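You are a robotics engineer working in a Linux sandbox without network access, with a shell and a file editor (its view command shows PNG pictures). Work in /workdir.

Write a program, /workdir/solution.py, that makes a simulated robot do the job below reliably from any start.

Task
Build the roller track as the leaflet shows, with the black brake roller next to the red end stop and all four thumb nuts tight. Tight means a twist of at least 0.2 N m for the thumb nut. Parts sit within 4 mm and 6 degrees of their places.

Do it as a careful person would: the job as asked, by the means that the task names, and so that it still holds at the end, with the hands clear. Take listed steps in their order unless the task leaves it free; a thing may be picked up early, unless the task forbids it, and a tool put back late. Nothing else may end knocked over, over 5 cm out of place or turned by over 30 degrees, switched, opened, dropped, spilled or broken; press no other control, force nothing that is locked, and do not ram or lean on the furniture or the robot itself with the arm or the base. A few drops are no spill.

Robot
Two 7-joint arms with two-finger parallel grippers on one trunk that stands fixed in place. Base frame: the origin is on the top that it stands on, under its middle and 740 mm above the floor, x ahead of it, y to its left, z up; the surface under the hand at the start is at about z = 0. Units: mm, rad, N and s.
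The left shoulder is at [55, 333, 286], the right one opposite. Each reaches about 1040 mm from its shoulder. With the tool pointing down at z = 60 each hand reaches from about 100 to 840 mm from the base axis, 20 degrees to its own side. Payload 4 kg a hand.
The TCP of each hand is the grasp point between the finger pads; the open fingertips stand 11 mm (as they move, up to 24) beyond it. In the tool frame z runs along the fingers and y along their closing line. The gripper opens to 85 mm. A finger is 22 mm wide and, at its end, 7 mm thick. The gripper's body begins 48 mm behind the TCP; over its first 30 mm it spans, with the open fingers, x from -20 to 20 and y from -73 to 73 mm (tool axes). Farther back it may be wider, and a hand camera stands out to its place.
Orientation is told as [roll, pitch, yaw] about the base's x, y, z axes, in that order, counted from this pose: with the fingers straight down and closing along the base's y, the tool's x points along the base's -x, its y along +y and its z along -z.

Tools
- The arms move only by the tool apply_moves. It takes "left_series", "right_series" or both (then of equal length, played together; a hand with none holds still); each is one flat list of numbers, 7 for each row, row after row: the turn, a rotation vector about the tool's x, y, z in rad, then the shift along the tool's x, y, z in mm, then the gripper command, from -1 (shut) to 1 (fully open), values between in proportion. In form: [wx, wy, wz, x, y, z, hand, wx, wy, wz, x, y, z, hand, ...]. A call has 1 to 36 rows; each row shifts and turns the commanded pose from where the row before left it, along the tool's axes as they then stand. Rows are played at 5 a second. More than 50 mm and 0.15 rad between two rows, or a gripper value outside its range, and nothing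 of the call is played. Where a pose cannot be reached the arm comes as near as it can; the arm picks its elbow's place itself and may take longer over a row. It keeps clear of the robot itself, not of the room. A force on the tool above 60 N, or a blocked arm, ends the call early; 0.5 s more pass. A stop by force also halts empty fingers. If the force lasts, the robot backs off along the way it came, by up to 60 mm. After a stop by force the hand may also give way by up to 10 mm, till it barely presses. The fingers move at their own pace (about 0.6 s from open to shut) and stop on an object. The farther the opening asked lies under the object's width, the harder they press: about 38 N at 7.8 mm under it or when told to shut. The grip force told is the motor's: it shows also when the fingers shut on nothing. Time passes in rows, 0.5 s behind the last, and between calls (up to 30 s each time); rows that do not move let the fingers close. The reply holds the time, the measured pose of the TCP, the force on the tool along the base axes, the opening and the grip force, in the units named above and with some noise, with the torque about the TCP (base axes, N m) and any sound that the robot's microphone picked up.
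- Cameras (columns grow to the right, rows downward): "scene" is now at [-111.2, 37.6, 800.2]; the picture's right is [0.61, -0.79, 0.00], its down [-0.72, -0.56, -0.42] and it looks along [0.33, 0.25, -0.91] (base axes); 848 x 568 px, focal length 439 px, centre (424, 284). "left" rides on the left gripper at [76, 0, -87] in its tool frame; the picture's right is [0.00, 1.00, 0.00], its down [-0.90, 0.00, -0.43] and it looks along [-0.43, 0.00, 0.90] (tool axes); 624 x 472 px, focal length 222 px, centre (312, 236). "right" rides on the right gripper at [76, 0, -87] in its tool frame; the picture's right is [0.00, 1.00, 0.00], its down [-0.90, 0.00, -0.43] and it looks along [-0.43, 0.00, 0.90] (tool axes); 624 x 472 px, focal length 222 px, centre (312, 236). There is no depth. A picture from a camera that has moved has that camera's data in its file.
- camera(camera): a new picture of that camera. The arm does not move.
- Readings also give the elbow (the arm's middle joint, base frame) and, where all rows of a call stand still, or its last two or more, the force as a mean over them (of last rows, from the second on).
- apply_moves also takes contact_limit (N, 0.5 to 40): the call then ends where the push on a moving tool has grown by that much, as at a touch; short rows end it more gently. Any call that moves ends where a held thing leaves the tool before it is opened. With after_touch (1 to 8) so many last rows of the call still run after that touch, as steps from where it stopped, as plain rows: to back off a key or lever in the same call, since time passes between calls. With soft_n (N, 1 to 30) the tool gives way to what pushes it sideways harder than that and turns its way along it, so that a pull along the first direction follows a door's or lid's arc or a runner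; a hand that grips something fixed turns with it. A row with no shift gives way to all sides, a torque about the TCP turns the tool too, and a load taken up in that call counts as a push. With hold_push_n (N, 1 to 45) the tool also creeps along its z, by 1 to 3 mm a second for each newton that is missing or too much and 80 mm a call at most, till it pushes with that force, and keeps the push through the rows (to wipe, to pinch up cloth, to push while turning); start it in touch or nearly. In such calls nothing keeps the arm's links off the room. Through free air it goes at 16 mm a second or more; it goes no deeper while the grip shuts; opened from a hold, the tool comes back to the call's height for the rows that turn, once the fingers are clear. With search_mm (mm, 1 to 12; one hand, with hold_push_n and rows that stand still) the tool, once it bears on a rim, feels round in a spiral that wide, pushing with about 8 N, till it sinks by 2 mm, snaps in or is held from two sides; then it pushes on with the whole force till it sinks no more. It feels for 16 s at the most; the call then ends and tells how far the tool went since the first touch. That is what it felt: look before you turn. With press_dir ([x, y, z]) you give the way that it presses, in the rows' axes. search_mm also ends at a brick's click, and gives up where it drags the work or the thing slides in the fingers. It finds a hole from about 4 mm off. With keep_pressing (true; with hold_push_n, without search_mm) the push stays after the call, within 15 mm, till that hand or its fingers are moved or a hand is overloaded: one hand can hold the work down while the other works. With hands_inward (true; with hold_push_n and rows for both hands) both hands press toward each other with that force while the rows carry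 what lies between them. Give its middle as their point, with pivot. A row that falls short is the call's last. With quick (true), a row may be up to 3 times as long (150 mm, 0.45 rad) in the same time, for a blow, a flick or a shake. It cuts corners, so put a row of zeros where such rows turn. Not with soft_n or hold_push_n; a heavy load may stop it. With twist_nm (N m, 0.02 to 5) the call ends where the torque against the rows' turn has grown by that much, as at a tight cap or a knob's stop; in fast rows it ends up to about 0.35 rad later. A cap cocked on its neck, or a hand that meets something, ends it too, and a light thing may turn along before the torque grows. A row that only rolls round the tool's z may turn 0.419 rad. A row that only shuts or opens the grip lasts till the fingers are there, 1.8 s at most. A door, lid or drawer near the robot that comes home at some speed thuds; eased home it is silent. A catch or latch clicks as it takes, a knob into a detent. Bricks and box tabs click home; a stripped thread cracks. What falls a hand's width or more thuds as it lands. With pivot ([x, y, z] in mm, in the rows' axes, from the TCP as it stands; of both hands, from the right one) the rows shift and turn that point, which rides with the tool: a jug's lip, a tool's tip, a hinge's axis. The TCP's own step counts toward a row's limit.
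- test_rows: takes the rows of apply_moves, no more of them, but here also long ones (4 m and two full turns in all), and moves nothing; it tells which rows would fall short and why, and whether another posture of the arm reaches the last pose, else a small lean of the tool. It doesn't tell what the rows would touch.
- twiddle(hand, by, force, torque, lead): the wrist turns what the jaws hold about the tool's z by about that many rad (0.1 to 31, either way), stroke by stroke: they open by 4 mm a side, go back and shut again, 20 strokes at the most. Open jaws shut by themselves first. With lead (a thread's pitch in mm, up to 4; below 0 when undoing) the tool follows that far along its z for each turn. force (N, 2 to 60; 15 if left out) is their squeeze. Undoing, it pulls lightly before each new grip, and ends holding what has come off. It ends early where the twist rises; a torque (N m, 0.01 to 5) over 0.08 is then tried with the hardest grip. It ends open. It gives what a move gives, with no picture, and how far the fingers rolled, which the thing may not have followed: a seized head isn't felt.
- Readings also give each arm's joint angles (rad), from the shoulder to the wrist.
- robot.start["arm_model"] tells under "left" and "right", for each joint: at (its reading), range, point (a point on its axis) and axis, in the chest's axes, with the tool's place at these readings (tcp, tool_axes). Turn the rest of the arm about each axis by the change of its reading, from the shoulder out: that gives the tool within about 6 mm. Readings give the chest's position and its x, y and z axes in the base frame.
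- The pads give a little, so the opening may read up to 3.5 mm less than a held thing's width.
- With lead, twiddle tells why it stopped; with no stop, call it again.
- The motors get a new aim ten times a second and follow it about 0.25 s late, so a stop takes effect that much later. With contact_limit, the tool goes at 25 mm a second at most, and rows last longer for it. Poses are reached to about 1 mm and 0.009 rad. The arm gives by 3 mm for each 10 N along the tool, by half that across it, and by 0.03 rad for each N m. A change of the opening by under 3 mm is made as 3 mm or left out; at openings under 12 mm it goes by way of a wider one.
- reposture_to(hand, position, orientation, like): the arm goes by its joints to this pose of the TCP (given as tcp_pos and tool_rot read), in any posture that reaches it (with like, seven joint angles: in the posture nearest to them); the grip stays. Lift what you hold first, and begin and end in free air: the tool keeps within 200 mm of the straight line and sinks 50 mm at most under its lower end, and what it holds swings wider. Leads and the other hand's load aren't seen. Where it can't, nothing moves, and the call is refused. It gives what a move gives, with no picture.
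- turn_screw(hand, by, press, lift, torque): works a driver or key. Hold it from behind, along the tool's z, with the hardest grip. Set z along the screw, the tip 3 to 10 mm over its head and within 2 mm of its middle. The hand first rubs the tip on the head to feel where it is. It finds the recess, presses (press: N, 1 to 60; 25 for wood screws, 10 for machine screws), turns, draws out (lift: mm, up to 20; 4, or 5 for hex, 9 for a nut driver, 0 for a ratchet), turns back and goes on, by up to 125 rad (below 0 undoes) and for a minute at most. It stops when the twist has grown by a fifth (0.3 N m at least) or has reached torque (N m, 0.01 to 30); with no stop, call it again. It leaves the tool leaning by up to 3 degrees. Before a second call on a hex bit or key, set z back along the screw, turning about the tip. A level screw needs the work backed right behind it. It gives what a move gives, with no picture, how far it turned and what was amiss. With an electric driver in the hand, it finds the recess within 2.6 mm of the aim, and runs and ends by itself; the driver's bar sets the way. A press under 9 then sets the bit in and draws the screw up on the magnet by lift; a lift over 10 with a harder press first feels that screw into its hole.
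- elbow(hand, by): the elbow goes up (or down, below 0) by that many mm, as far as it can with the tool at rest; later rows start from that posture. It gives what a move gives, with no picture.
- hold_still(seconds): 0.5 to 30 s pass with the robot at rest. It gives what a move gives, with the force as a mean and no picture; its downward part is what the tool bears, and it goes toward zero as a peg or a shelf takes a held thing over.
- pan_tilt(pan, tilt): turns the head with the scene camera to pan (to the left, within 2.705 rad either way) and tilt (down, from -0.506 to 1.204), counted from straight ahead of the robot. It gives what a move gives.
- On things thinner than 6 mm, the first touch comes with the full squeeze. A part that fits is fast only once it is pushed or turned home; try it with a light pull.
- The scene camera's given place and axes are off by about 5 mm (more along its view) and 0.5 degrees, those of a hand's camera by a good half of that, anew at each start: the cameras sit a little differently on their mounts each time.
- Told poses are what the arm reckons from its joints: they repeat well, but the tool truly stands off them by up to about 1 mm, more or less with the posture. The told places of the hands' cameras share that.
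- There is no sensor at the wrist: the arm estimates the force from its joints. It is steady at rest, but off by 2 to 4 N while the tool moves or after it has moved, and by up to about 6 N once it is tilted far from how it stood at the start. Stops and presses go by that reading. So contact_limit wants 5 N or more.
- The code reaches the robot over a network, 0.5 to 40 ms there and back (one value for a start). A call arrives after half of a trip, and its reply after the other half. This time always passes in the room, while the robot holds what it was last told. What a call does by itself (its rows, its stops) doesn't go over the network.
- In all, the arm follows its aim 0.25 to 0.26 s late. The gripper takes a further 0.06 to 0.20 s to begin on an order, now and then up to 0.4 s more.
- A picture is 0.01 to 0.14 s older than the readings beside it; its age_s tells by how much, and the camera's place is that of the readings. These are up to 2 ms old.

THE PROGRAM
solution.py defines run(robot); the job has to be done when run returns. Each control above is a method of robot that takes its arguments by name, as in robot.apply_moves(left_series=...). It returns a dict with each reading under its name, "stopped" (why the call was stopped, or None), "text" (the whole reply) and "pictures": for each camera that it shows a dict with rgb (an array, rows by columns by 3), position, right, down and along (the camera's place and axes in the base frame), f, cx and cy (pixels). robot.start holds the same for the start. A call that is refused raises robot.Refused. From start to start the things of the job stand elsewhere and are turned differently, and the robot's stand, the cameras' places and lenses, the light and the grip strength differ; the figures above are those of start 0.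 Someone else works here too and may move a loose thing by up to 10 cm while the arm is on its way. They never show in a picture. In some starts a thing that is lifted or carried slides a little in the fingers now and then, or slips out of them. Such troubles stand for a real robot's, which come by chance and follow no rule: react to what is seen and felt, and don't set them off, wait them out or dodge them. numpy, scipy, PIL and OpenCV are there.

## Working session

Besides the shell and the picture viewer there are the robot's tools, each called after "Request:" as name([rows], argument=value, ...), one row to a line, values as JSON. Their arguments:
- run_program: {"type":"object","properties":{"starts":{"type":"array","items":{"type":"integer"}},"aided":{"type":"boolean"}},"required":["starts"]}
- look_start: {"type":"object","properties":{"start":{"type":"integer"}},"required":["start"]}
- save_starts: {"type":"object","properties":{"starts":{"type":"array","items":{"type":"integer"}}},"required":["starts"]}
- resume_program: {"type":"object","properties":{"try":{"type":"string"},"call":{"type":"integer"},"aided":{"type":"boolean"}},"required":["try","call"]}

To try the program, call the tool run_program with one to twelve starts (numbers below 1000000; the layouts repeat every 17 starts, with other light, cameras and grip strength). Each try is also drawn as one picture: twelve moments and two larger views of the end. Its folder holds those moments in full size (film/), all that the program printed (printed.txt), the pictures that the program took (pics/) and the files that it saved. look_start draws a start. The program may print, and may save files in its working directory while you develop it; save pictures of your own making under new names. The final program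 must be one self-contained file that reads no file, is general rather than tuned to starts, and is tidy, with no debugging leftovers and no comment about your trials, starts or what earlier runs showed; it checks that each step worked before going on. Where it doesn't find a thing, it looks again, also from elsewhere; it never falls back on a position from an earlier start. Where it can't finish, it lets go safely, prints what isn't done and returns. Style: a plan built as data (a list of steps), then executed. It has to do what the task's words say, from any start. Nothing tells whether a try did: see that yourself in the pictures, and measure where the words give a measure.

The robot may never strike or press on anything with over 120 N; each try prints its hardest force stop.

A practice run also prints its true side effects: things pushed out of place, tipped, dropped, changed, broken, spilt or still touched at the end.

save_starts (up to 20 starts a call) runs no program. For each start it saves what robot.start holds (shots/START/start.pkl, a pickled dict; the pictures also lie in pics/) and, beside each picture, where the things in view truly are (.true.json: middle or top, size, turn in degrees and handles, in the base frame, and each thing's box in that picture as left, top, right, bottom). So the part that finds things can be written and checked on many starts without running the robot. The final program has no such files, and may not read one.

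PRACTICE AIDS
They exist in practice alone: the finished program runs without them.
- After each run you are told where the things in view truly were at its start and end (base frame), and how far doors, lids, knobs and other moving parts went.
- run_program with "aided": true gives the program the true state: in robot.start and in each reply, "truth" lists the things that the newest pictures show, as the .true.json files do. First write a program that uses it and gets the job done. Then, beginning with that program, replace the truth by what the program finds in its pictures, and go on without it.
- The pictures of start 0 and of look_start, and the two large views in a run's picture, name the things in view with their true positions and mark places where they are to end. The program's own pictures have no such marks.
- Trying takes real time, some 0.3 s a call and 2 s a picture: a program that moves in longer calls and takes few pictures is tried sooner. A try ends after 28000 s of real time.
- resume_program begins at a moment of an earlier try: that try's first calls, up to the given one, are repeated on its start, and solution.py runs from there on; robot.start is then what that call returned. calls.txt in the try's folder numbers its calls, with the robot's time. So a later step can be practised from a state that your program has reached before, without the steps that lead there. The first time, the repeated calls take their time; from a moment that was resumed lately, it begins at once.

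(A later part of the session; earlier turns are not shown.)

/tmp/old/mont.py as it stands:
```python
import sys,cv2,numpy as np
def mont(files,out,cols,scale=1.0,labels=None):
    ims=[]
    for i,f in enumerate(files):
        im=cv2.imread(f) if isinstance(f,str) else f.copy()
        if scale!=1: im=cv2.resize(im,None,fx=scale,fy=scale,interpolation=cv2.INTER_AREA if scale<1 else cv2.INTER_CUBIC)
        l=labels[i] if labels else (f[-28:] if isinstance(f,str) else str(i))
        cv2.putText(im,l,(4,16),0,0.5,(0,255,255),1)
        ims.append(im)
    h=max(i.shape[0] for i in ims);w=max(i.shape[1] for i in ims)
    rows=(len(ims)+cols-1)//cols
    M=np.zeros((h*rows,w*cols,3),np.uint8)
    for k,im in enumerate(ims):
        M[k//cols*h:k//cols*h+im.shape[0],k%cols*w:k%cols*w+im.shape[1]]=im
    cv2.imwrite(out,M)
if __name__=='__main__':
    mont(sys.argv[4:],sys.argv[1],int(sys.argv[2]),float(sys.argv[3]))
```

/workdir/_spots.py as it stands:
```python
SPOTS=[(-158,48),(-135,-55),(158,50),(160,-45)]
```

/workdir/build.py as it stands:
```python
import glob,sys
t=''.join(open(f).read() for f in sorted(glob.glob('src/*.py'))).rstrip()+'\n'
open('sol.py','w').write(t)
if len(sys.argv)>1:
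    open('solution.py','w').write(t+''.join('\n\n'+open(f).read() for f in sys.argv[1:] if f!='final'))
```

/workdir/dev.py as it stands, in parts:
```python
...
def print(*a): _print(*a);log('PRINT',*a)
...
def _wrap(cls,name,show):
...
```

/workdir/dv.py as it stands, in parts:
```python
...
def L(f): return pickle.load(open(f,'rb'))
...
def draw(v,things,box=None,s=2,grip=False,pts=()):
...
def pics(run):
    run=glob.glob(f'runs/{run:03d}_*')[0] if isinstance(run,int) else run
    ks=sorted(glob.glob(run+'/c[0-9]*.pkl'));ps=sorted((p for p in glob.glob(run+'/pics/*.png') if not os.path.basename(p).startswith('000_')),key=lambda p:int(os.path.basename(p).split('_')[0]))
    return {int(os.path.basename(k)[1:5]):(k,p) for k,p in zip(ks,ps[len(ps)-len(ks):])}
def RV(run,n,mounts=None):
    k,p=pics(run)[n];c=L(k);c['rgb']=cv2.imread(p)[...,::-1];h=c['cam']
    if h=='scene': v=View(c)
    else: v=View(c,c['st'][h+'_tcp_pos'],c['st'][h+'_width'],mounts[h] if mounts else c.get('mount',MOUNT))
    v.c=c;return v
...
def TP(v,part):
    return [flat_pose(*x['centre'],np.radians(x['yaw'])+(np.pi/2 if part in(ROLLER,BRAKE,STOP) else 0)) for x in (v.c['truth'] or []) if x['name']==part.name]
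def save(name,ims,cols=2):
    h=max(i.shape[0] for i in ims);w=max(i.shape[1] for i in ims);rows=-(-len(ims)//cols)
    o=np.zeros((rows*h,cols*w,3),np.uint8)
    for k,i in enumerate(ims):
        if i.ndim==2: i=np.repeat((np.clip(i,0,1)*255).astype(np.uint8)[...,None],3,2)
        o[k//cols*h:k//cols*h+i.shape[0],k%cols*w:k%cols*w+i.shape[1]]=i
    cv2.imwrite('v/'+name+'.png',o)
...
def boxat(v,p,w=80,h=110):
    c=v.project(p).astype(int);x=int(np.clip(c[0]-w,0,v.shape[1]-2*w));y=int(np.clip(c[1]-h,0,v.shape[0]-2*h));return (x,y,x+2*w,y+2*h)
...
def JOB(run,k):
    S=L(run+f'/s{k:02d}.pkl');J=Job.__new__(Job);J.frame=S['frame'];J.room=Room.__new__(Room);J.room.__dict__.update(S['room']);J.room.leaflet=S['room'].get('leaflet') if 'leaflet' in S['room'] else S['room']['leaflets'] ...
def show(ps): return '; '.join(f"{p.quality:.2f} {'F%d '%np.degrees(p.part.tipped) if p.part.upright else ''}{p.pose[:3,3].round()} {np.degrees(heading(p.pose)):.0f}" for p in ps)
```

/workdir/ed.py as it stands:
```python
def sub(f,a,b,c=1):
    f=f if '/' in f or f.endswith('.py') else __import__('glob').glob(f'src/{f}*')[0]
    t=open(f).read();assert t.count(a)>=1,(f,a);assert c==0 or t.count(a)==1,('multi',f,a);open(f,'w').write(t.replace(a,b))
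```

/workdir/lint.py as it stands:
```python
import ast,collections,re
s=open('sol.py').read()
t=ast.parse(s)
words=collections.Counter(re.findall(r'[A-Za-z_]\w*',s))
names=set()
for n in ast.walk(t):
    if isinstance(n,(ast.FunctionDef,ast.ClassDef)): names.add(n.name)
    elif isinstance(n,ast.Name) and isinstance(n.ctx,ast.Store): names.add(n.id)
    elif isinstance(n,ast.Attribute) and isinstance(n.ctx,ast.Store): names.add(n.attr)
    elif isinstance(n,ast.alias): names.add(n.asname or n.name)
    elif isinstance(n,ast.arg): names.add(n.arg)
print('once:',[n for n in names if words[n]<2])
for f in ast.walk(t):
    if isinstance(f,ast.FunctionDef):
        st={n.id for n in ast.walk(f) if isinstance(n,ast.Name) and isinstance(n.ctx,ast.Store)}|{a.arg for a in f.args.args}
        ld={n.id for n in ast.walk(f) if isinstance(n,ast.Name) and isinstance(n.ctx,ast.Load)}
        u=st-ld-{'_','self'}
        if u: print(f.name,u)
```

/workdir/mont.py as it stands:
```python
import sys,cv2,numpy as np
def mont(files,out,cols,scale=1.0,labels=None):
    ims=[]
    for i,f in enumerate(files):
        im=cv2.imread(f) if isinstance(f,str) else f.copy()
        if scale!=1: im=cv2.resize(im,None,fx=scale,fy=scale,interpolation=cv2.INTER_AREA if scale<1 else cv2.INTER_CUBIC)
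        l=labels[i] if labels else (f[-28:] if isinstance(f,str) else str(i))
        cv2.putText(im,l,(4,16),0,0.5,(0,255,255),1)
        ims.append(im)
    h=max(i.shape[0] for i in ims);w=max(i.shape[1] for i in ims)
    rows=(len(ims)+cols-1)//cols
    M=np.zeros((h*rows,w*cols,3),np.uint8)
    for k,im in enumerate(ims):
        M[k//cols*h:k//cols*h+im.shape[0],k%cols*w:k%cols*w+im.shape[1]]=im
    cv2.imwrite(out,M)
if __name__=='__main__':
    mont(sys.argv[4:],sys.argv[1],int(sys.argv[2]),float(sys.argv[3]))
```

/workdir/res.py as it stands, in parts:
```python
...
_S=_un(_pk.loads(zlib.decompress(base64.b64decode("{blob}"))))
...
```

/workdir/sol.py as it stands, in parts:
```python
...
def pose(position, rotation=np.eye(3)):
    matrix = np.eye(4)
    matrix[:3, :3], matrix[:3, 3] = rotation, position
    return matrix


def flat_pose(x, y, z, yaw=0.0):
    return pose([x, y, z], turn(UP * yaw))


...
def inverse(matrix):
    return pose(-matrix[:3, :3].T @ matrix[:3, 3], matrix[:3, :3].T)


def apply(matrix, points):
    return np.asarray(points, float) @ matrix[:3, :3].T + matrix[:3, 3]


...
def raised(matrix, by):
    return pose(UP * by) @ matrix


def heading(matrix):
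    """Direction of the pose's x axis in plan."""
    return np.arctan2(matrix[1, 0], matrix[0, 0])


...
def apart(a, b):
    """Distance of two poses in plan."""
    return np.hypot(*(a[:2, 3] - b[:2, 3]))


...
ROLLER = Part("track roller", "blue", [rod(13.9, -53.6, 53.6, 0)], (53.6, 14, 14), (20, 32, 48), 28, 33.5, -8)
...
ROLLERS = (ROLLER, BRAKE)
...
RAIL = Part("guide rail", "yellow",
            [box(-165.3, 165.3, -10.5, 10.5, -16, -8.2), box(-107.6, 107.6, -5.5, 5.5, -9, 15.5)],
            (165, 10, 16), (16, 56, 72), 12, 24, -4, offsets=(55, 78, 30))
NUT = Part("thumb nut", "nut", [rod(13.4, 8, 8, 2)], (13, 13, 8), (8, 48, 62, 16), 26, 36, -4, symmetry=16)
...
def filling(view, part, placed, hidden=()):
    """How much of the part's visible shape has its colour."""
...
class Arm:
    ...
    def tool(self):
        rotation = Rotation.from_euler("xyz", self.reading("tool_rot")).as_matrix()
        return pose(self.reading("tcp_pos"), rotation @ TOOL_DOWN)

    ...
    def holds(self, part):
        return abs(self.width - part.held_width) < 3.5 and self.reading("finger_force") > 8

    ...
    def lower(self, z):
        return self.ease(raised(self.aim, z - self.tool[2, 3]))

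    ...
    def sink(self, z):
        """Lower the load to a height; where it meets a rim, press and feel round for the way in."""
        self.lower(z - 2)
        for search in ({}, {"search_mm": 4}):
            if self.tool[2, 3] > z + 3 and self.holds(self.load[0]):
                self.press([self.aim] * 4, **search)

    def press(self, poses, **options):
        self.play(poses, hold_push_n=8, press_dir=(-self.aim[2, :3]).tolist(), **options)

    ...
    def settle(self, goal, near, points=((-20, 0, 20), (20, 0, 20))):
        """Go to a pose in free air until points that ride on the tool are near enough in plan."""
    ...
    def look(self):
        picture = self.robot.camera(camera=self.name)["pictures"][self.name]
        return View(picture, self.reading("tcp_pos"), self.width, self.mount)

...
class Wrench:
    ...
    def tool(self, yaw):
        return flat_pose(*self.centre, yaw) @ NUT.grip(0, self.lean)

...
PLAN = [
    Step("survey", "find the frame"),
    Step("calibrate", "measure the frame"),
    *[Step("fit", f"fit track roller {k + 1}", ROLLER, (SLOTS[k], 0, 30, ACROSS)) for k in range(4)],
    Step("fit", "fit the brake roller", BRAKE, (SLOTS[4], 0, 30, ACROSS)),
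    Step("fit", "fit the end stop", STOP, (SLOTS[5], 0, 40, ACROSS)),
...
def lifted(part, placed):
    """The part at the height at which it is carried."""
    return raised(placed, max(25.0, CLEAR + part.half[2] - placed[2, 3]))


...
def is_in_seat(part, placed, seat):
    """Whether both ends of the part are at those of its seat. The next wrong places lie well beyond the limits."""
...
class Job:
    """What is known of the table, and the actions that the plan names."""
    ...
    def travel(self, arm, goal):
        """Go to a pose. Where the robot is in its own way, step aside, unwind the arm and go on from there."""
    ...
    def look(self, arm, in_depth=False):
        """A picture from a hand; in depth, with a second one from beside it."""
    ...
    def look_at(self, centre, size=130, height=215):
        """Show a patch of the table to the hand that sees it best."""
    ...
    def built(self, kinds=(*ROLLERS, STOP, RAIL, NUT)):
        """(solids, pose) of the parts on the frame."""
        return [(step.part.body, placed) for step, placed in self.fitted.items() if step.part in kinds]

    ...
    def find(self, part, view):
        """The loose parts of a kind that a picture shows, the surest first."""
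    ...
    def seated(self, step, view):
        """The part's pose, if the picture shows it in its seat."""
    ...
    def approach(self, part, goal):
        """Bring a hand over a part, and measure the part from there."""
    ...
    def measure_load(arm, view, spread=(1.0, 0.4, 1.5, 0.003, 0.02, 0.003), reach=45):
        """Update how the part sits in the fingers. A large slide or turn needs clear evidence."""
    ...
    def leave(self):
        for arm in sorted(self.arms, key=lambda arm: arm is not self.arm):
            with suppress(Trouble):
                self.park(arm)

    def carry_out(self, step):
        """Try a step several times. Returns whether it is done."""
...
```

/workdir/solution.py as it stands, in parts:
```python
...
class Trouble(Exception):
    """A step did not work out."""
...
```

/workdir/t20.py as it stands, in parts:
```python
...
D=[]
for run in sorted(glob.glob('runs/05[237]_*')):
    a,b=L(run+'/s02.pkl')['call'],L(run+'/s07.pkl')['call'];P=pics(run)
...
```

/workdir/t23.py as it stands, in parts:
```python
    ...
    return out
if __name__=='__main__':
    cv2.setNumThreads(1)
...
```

```bash
cd /workdir && python3 - <<'EOF'
from ed import sub
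sub('50','''        """Lower the load to a height; where it meets a rim, press and feel round for the way in."""
        self.lower(z - 2)
        for search in ({}, {"search_mm": 4}):
            if self.tool[2, 3] > z + 3 and self.holds(self.load[0]):
                self.press([self.aim] * 4, **search)
''','''        """Lower the load to a height. Returns whether it met a rim; then it presses and feels round for the way in."""
        self.lower(z - 2)
        met_rim = self.tool[2, 3] > z + 3
        for search in ({}, {"search_mm": 4}):
            if self.tool[2, 3] > z + 3 and self.holds(self.load[0]):
                self.press([self.aim] * 4, **search)
        return met_rim
''')
sub('60','''            arm.sink(seat[2, 3])
''','''            met_rim = arm.sink(seat[2, 3])
''')
sub('60','''                break
            if arm.tool[2, 3] < seat[2, 3] + (3.5''','''                break
            if met_rim and part not in (RAIL, NUT):    # it may have tipped in the fingers, with one end on a bar
                self.measure_load(arm, arm.look())
                if not is_in_seat(part, arm.tool @ arm.load[1], seat @ hold):
                    continue
            if arm.tool[2, 3] < seat[2, 3] + (3.5''')
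sub('60','''        if share < 0.5:
            guesses +=''','''        if share < (0.75 if part in ROLLERS else 0.5):
            guesses +=''')
sub('60','''        ways = [(part.levels[0], 0.0)]
        if view.tool''','''        ways = [(part.levels[0], 0.0)]
        may_slope = len(view.sights) > 1 or part in self.upset and part is not NUT
        if view.tool''')
sub('60','''            if len(view.sights) > 1 and part.half[0] > 20:''','''            if may_slope and part.half[0] > 20:''')
sub('60','''(5, 0.08) if len(view.sights) > 1 else (2, 0.005)''','''(5, 0.08) if may_slope else (2, 0.005)''')
sub('60','''    def approach(self, part, goal):
        """Bring a hand over a part, and measure the part from there."""''','''    def approach(self, part, goal, within):
        """Bring a hand over a part that lies within a distance of its goal, and measure the part from there."""''')
sub('60','''            pieces = self.find(part, view)
            if view is fresh:''','''            pieces = [piece for piece in self.find(part, view) if apart(piece.pose, goal) < within]
            if view is fresh:''')
sub('60','''        for _ in range(6):
            move = self.approach(part, goal)
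''','''        covered = self.attempt > 0 and part in (ROLLER, RAIL) and self.is_covered(step)
        for leg in range(6):
            move = self.approach(part, goal, part.half[0] if covered and leg == 0 else np.inf)
''')
sub('60','''    # ------------------------------------------------------------ choosing a grip
''','''    def is_covered(self, step):
        """Look whether a part lies over a step's seat; no other may be brought there then."""
        seat = self.frame @ flat_pose(*step.seat)
        view = self.look_at(seat[:3, 3], 90, 170)
        return view is not None and filling(view, step.part, seat, self.built()) > 0.25

    # ------------------------------------------------------------ choosing a grip
''')
EOF
python3 build.py; python3 lint.py; awk 'length>120' sol.py; time python3 t23.py 2>&1 | tail -8
cat > x12.py <<'EOF'
def experiment(job):
    job.upset=set();F=job.frame;real=Job.insert;todo=[None]
    def tr(part): return [(apply(inverse(F),x['centre']).round(),x.get('tilt'),round((x['yaw']-np.degrees(heading(F)))%180)) for x in job.robot.truth if x['name']==part.name and np.abs(apply(inverse(F),x['centre'])[:2]/[200,110]).max()<1]
    def insert(s,step,move):
        if todo[0] is not None:
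            dx,dy,yaw,mode=todo[0];todo[0]=None;arm=move.arm;part=step.part
            goal=pose(F[:3,0]*dx+F[:3,1]*dy)@move.goal@flat_pose(0,0,0,yaw)
            s.travel(arm,lifted(part,goal)@inverse(arm.load[1]));s.measure_load(arm,arm.look());t=goal@inverse(arm.load[1])
            if mode=='drop': return
            arm.settle(raised(t,35),1.0);arm.lower(t[2,3]-2)
            if mode=='press': arm.press([arm.aim]*6)
            return
        return real(s,step,move)
    Job.insert=insert
    rec=Job.recover
    def recover(s):
        rec(s)
        if s.robot.truth: print('   lies',tr(cur[0].part))
    Job.recover=recover;cur=[None]
    for step,case in zip(PLAN[_S['k']:],CASES):
        todo[0]=case;cur[0]=step;n0=job.robot.n;job.upset=set();print('CASE',step.text,case)
        try: ok=job.carry_out(step)
        except Exception as e: print(_tb.format_exc()[-400:]);return
        print('  ->',ok,job.robot.n-n0,'calls',tr(step.part))
        if not ok: break
    job.leave()
_wrap(Job,'is_covered',lambda s,r,st:f'{r}')
EOF
echo "CASES=[(0,7,0,'press'),(0,-18,0,'low'),(3,0,0.15,'low'),(14,0,0,'low'),(0,-8,0,'press'),(0,9,0,'press'),(9,0,0,'low'),(0,7,0.03,'low')]" > _spots.py
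python3 res.py 57 1012 2 _spots.py x12.py
```

```text
once: []
0 p50 [0.37 0.3  4.87 0.91] p95 [ 1.13  0.89 18.3   0.92] max [  1.47   1.33 187.2    0.93] share p5 0.79 bad 2
1 p50 [0.48 0.4  8.56 0.91] p95 [ 1.51  1.27 24.59  0.92] max [  5.98   3.29 165.97   0.93] share p5 0.8 bad 3
2 p50 [ 0.61  0.54 10.06  0.9 ] p95 [ 1.87  1.44 26.04  0.92] max [  5.36   5.18 145.47   0.93] share p5 0.79 bad 2
3 p50 [ 0.57  0.57 10.95  0.91] p95 [ 1.59  1.37 26.58  0.92] max [  8.2    2.3  163.99   0.93] share p5 0.79 bad 3
('057_start1012', 74, 't', [1.3, -0.5, -147.6, 0.8])
('057_start1012', 82, 't', [-0.7, 0.9, -187.2, 0.8])
resume at call 18
real	1m9.327s
user	2m14.145s
sys	0m1.048s
```

Request:
resume_program(try="057_start1012", call=18, aided=true)

```text
start 1012: the program ran to its end; ended at 438 s after 363 calls; force stops 0; side effects: none; picture: runs/058_start1012/film.png
truly, at the start (base frame, mm): track roller middle [176.0, 461.0, 22.0], turned 108.0 degrees; track roller middle [190.0, 420.0, 22.0], turned 108.0 degrees; track roller middle [216.0, 338.0, 22.0], turned 108.0 degrees; track roller middle [230.0, 297.0, 22.0], turned 108.0 degrees; brake roller middle [201.0, 384.0, 22.0], turned 108.0 degrees; end stop middle [415.0, -238.0, 26.0], turned -95.0 degrees; guide rail middle [101.0, -152.0, 16.0], turned 178.0 degrees; guide rail middle [340.0, -197.0, 16.0], turned 0.0 degrees; thumb nut middle [147.0, -256.0, 8.0], turned 91.0 degrees; thumb nut middle [288.0, -331.0, 8.0], turned 54.0 degrees; thumb nut middle [282.0, -253.0, 8.0], turned 60.0 degrees; thumb nut middle [500.0, -306.0, 8.0], turned -158.0 degrees; leaflet middle [548.0, 77.0, 133.0], turned -77.0 degrees; yellow route label middle [266.0, 756.0, 75.0],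 turned -90.0 degrees; roller rest middle [202.0, 382.0, 6.0], turned -72.0 degrees
truly, at the end (base frame, mm): track roller middle [305.0, 146.0, 30.0], turned 90.0 degrees; track roller middle [305.0, 45.0, 30.0], turned 90.0 degrees; track roller middle [304.0, 96.0, 30.0], turned 90.0 degrees; track roller middle [306.0, 196.0, 30.0], turned 90.0 degrees; brake roller middle [305.0, -4.0, 30.0], turned 90.0 degrees; end stop middle [305.0, -45.0, 40.0], turned -90.0 degrees; guide rail middle [237.0, 70.0, 56.0], turned 90.0 degrees; guide rail middle [373.0, 69.0, 56.0], turned 90.0 degrees; thumb nut middle [147.0, -256.0, 8.0], turned 91.0 degrees; thumb nut middle [288.0, -331.0, 8.0], turned 54.0 degrees; thumb nut middle [282.0, -253.0, 8.0], turned 60.0 degrees; thumb nut middle [500.0, -306.0, 8.0], turned -158.0 degrees; yellow route label middle [266.0, 756.0, 75.0], turned -90.0 degrees; purple route label middle [266.0, 817.0, 75.0], turned -90.0 degrees; narrow label roll middle [405.0, -605.0, 37.0], turned 0.0 degrees; print head middle [305.0, -605.0, 19.0], turned -90.0 degrees
CASE fit track roller 1 (0, 7, 0, 'press')
fit track roller 1: the track roller is not in its seat
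   lies [(array([-124.,    8.,   43.]), 79, 3)]
  -> True 46 calls [(array([-125.,    1.,   30.]), 90, 180)]
CASE fit track roller 2 (0, -18, 0, 'low')
fit track roller 2: the track roller is not in its seat
   lies [(array([-74., -13.,  34.]), 114, 175), (array([-125.,    1.,   30.]), 90, 180)]
  -> True 44 calls [(array([-75.,  -0.,  30.]), 90, 180), (array([-125.,    1.,   30.]), 90, 180)]
CASE fit track roller 3 (3, 0, 0.15, 'low')
fit track roller 3: the track roller is not in its seat
   lies [(array([-75.,  -0.,  30.]), 90, 180), (array([-22.,  -0.,  44.]), 90, 8), (array([-125.,    1.,   30.]), 90, 180)]
  -> True 45 calls [(array([-75.,  -0.,  30.]), 90, 180), (array([-25.,  -1.,  30.]), 90, 180), (array([-125.,    1.,   30.]), 90, 180)]
CASE fit track roller 4 (14, 0, 0, 'low')
fit track roller 4: the track roller is not in its seat
   lies [(array([-75.,  -0.,  30.]), 90, 180), (array([39.,  1., 44.]), 90, 180), (array([-25.,  -1.,  30.]), 90, 180), (array([-125.,    1.,   30.]), 90, 180)]
  -> True 45 calls [(array([-75.,  -0.,  30.]), 90, 180), (array([26., -0., 30.]), 90, 180), (array([-25.,  -1.,  30.]), 90, 180), (array([-125.,    1.,   30.]), 90, 180)]
CASE fit the brake roller (0, -8, 0, 'press')
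fit the brake roller: the brake roller is not in its seat
   lies [(array([76., -6., 43.]), 101, 2)]
  -> True 41 calls [(array([75., -0., 30.]), 90, 180)]
CASE fit the end stop (0, 9, 0, 'press')
fit the end stop: stopped in row 6 (left hand): the held thing left the tool; the commanded pose is now the measured one
   lies []
  -> True 33 calls [(array([116.,  -0.,  40.]), 0, 180)]
CASE fit guide rail 1 (9, 0, 0, 'low')
fit guide rail 1: the guide rail is not in its seat
   lies [(array([ 9., 67., 77.]), 0, 180)]
  -> True 50 calls [(array([ 2., 68., 56.]), 0, 180)]
CASE fit guide rail 2 (0, 7, 0.03, 'low')
fit guide rail 2: the guide rail is not in its seat
   lies [(array([ -0., -65.,  72.]), 13, 2), (array([ 2., 68., 56.]), 0, 180)]
  -> True 57 calls [(array([  1., -68.,  56.]), 0, 180), (array([ 2., 68., 56.]), 0, 180)]
```

```bash
cd /workdir && grep -A12 "is_covered" runs/058_start1012/log.txt | grep "is_covered\|find\|choose" | cut -c1-210; python3 res.py 57 1012 3; cat >> solution.py <<'EOF'

_co2=Job.carry_out
def experiment(job):
    job.fitted={PLAN[2]:job.frame@flat_pose(*PLAN[2].seat)}
    first=[True];real=Job.fit
    def fit_(s,step):
        if first[0]: first[0]=False;raise Trouble('as before')
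        return real(s,step)
    Job.fit=fit_
    for step in PLAN[3:7]:
        if not job.carry_out(step): print('FAILED',step.text);break
    job.leave()
EOF
sed -n 1,56p runs/056_start1012/calls.txt | awk '{printf "%s:%s ",$1,substr($4,1,4)}'
```

```text
   is_covered True
   find track roller 0.93 [313.1 195.1  40.3   0.1  10.5] err [ 0.1  0.1 -2.7] -2.9 .
   choose  right -7.26 [ 313.1  195.1   40.3 -179.9  -10.5] lean -0.0 off 0 relay False sweep False
   find track roller 0.93 [313.1 195.1  43.4   0.1  11.1] err [0.1 0.1 0.4] -2.9 .
   choose  right -7.46 [ 313.1  195.1   43.4 -179.9  -11.1] lean -0.0 off 0 relay False sweep False
   find track roller  .
   is_covered True
   find track roller 0.84 [291.1 145.6  32.  179.5  19.4] err [-0.9  0.6 -2. ] 4.5; 0.72 [217.3 340.4  23.6  19.9   0. ] err [1.3 1.4 1.6] 0.9 .
   choose  left -7.39 [291.1 145.6  32.  179.5  19.4] lean -0.0 off 0 relay False sweep False
   find track roller 0.85 [292.8 145.1  33.4  -0.5 -23. ] err [ 0.8  0.1 -0.6] 4.5; 0.73 [212.6 343.6  20.8  19.5   0. ] err [-3.4  4.6 -1.2] 0.5 .
   choose  left -7.32 [292.8 145.1  33.4 179.5  23. ] lean -0.0 off 0 relay False sweep False
   find track roller 0.73 [212.6 343.6  20.8  19.5   0. ] err [-3.4  4.6 -1.2] 0.5 .
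   is_covered True
   find track roller 0.90 [304.6  94.3  42.3   8.1   0.9] err [-0.4  1.3 -1.7] 0.1 .
   choose  left -7.33 [ 304.6   94.3   42.3 -171.9   -0.9] lean -0.0 off 0 relay False sweep False
   find track roller 0.90 [305.8  93.3  44.6   8.1   1.4] err [0.8 0.3 0.6] 0.1 .
   choose  left -7.66 [ 305.8   93.3   44.6 -171.9   -1.4] lean -0.0 off 0 relay False sweep False
   find track roller  .
   is_covered True
   find track roller 0.92 [306.4  32.1  42.8  -0.1  -0.7] err [ 0.4  0.1 -1.2] -0.1 .
   choose  left -7.61 [306.4  32.1  42.8  -0.1  -0.7] lean -0.0 off 0 relay False sweep False
   find track roller 0.94 [305.9  32.3  44.    0.2  -1. ] err [-0.1  0.3 -0. ] 0.2 .
   choose  left -7.78 [305.9  32.3  44.    0.2  -1. ] lean -0.0 off 0 relay False sweep False
   find track roller  .
   is_covered True
   find guide rail 0.76 [374.   63.9  76.   89.6  -1. ] err [ 2.   1.9 -1. ] -0.4; 0.38 [413.6   0.5  16.2  90.2  -0. ] err [ 41.6 -61.5 -60.8] 0.2 .
   choose  left -6.70 [374.   63.9  76.   89.6  -1. ] lean -0.0 off -55 relay False sweep False
   find guide rail 0.74 [371.8  63.   77.8  90.6   0.1] err [-0.2  1.   0.8] 0.6 .
   choose  left -6.94 [371.8  63.   77.8  90.6   0.1] lean -0.0 off -55 relay False sweep False
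   is_covered True
   find guide rail 0.76 [243.3  29.7  97.1  92.3  -4.2] err [  3.3 -41.3  25.1] 0.3; 0.48 FALLEN0 [404.3  86.2  10.3 -89.7  -0. ] err [ 31.3  17.2 -45.7] 0.3 .
   choose  left -6.70 [243.3  29.7  97.1  92.3  -4.2] lean -0.0 off -55 relay False sweep False
   find guide rail 0.61 [241.2  71.6  83.6  92.5   0.4] err [ 1.2  0.6 11.6] 0.5 .
   choose  left -6.29 [241.2  71.6  83.6  92.5   0.4] lean -0.0 off -55 relay False sweep False
resume at call 37
1:appl 2:appl 3:came 4:appl 5:came 6:appl 7:came 8:appl 9:came 10:appl 11:appl 12:came 13:appl 14:came 15:appl 16:came 17:appl 18:came 19:appl 20:test 21:appl 22:came 23:test 24:appl 25:appl 26:appl 27:came 28:appl 29:came 30:appl 31:appl 32:appl 33:appl 34:came 35:appl 36:test 37:appl 38:came 39:test 40:appl 41:appl 42:appl 43:appl 44:appl 45:came 46:appl 47:came 48:appl 49:appl 50:appl 51:appl 52:appl 53:appl 54:appl 55:appl 56:came 
```

Request:
resume_program(try="056_start1012", call=63, aided=true)

```text
start 1012: the program ran to its end; ended at 232 s after 90 calls; force stops 0; side effects: none; picture: runs/059_start1012/film.png
truly, at the start (base frame, mm): track roller middle [176.0, 461.0, 22.0], turned 108.0 degrees; track roller middle [190.0, 420.0, 22.0], turned 108.0 degrees; track roller middle [216.0, 338.0, 22.0], turned 108.0 degrees; track roller middle [230.0, 297.0, 22.0], turned 108.0 degrees; brake roller middle [201.0, 384.0, 22.0], turned 108.0 degrees; end stop middle [415.0, -238.0, 26.0], turned -95.0 degrees; guide rail middle [101.0, -152.0, 16.0], turned 178.0 degrees; guide rail middle [340.0, -197.0, 16.0], turned 0.0 degrees; thumb nut middle [147.0, -256.0, 8.0], turned 91.0 degrees; thumb nut middle [288.0, -331.0, 8.0], turned 54.0 degrees; thumb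 nut middle [282.0, -253.0, 8.0], turned 60.0 degrees; thumb nut middle [500.0, -306.0, 8.0], turned -158.0 degrees; leaflet middle [548.0, 77.0, 133.0], turned -77.0 degrees; yellow route label middle [266.0, 756.0, 75.0], turned -90.0 degrees; roller rest middle [202.0, 382.0, 6.0], turned -72.0 degrees
truly, at the end (base frame, mm): track roller middle [306.0, 96.0, 30.0], turned 90.0 degrees; track roller middle [305.0, 146.0, 30.0], turned 90.0 degrees; track roller middle [304.0, 46.0, 30.0], turned 90.0 degrees; track roller middle [304.0, 196.0, 30.0], turned 90.0 degrees; brake roller middle [306.0, -4.0, 30.0], turned 90.0 degrees; end stop middle [415.0, -238.0, 26.0], turned -95.0 degrees; guide rail middle [101.0, -152.0, 16.0], turned 178.0 degrees; guide rail middle [340.0, -197.0, 16.0], turned 0.0 degrees; thumb nut middle [147.0, -256.0, 8.0], turned 91.0 degrees; thumb nut middle [288.0, -331.0, 8.0], turned 54.0 degrees; thumb nut middle [282.0, -253.0, 8.0], turned 60.0 degrees; thumb nut middle [500.0, -306.0, 8.0], turned -158.0 degrees; yellow route label middle [266.0, 756.0, 75.0], turned -90.0 degrees; narrow label roll middle [405.0, -605.0, 37.0], turned 0.0 degrees; print head middle [305.0, -605.0, 19.0], turned -90.0 degrees; platen roller middle [229.0, -603.0, 17.0], turned 0.0 degrees
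fit track roller 2: as before
```

```bash
cd /workdir && cat > t24.py <<'EOF'
from dv import *
from multiprocessing import Pool
def one(run):
    cv2.setNumThreads(1)
    P=pics(run);F=[];S=[];fp=[]
    for k in range(2,7):
        a,b=L(run+f'/s{k:02d}.pkl')['call'],L(run+f'/s{k+1:02d}.pkl')['call'];J=JOB(run,k);part=PLAN[k].part
        ns=[n for n in sorted(P) if a<n<=b and not L(P[n][0]).get('load')]
        for n in ns[:1]:
            v=RV(run,n)
            if v.tool is None: continue
            tr=TP(v,part)
            for pc in J.find(part,v):
                t=min(tr,key=lambda t:apart(t,pc.pose),default=None)
                if t is None or apart(t,pc.pose)>15: fp.append((run,n,round(pc.quality,2)));continue
                if apart(t,v.tool)<40: F.append(np.r_[(inverse(t)@pc.pose)[:3,3],pc.quality])
        v=RV(run,ns[-1]);r=J.seated(PLAN[k],v)
        if r is None: S.append([99]*3)
        else:
            t=min(TP(v,part),key=lambda t:apart(t,r));S.append((inverse(t)@r)[:3,3])
    return F,S,fp
if __name__=='__main__':
    with Pool(2) as p: R=p.map(one,sorted(glob.glob('runs/05[237]_*')))
    F=np.abs(sum((r[0] for r in R),[]));S=np.abs(sum((r[1] for r in R),[]))
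    print('find',len(F),np.percentile(F,[5,50,95,100],0));print('seated',len(S),np.percentile(S,[50,95,100],0));print(sum((r[2] for r in R),[]))
EOF
cp solution_final1.py sol.py; python3 t24.py; python3 build.py; python3 t24.py
```

```text
find 92 [[0.1  0.03 0.54 0.72]
 [0.76 0.32 1.7  0.81]
 [1.57 1.03 2.5  0.86]
 [8.15 1.46 3.17 0.93]]
seated 85 [[0.61 0.39 1.01]
 [1.36 0.92 1.69]
 [1.64 1.34 2.13]]
[('runs/052_start66', 96, np.float64(0.52)), ('runs/053_start71', 96, np.float64(0.3)), ('runs/053_start73', 56, np.float64(0.48))]
find 92 [[0.09 0.02 0.34 0.83]
 [0.66 0.32 1.29 0.92]
 [2.33 1.03 2.34 0.93]
 [6.05 1.45 2.96 0.93]]
seated 85 [[0.4  0.39 0.72]
 [1.21 0.91 1.43]
 [2.18 1.35 1.88]]
[('runs/052_start66', 96, np.float64(0.52)), ('runs/053_start73', 56, np.float64(0.48)), ('runs/053_start76', 21, np.float64(0.68)), ('runs/053_start78', 88, np.float64(0.33))]
```

```bash
cd /workdir && cat > t25.py <<'EOF'
from dv import *
ims=[]
for run in sorted(glob.glob('runs/05[237]_*')):
    P=pics(run)
    for k in range(2,7):
        a,b=L(run+f'/s{k:02d}.pkl')['call'],L(run+f'/s{k+1:02d}.pkl')['call'];J=JOB(run,k);part=PLAN[k].part
        ns=[n for n in sorted(P) if a<n<=b and not L(P[n][0]).get('load')]
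        n=ns[0];v=RV(run,n)
        if v.tool is None: continue
        tr=TP(v,part)
        for pc in J.find(part,v):
            t=min(tr,key=lambda t:apart(t,pc.pose),default=None)
            e=(inverse(t)@pc.pose)[:3,3] if t is not None else None
            if t is None or apart(t,pc.pose)>15 or apart(t,v.tool)<40 and abs(e[0])>2:
                print(run,n,part.name,round(pc.quality,2),e,'eye',apply(inverse(pc.pose),v.camera[:3,3]))
                ims.append(draw(v,[(part.solids,pc.pose)],boxat(v,pc.pose[:3,3],70,90),2))
save('fp',ims,5)
EOF
python3 t25.py
```

```text
runs/052_start66 96 brake roller 0.52 [  85.11 -325.54    2.99] eye [ 180.22 -315.99  169.42]
runs/052_start69 93 brake roller 0.9 [-3.34 -0.15  1.28] eye [ 73.07   1.94 171.48]
runs/052_start70 90 brake roller 0.9 [-2.53  0.72  1.03] eye [ 72.15   0.64 173.63]
runs/053_start71 21 track roller 0.79 [-6.05 -0.46 -0.4 ] eye [-73.72  37.52 177.27]
runs/053_start71 96 brake roller 0.89 [-2.65 -0.52  2.35] eye [-74.15  -0.5  174.08]
runs/053_start72 21 track roller 0.82 [-2.17 -0.53 -1.32] eye [-72.36  37.96 169.41]
runs/053_start73 56 track roller 0.48 [  2.34 -24.9   19.17] eye [ 43.46 199.68 131.69]
runs/053_start75 94 brake roller 0.91 [-3.89 -1.27  2.59] eye [ 70.89   0.8  177.61]
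runs/053_start76 21 track roller 0.68 [ 13.93 -13.92 -14.33] eye [ 117.28 -140.05  175.82]
runs/053_start78 88 brake roller 0.33 [ 118.45 -278.14   -1.52] eye [  71.14 -344.89  163.34]
```

View /workdir/v/fp.png

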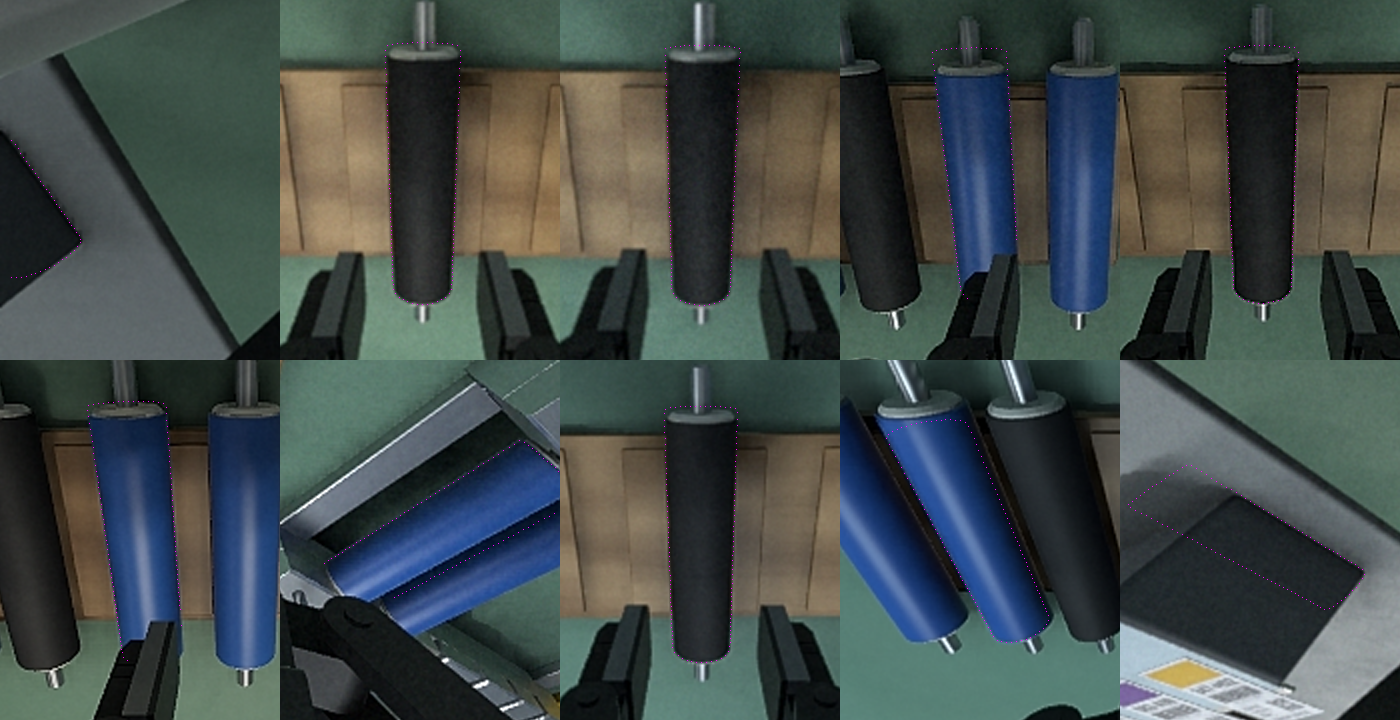

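```bash
cd /workdir && python3 build.py dev.py && rm -rf runs/054_* runs/055_* && df -h . | tail -1
```

```text
/dev/vda        252G  4.9G   77G   6% /
```

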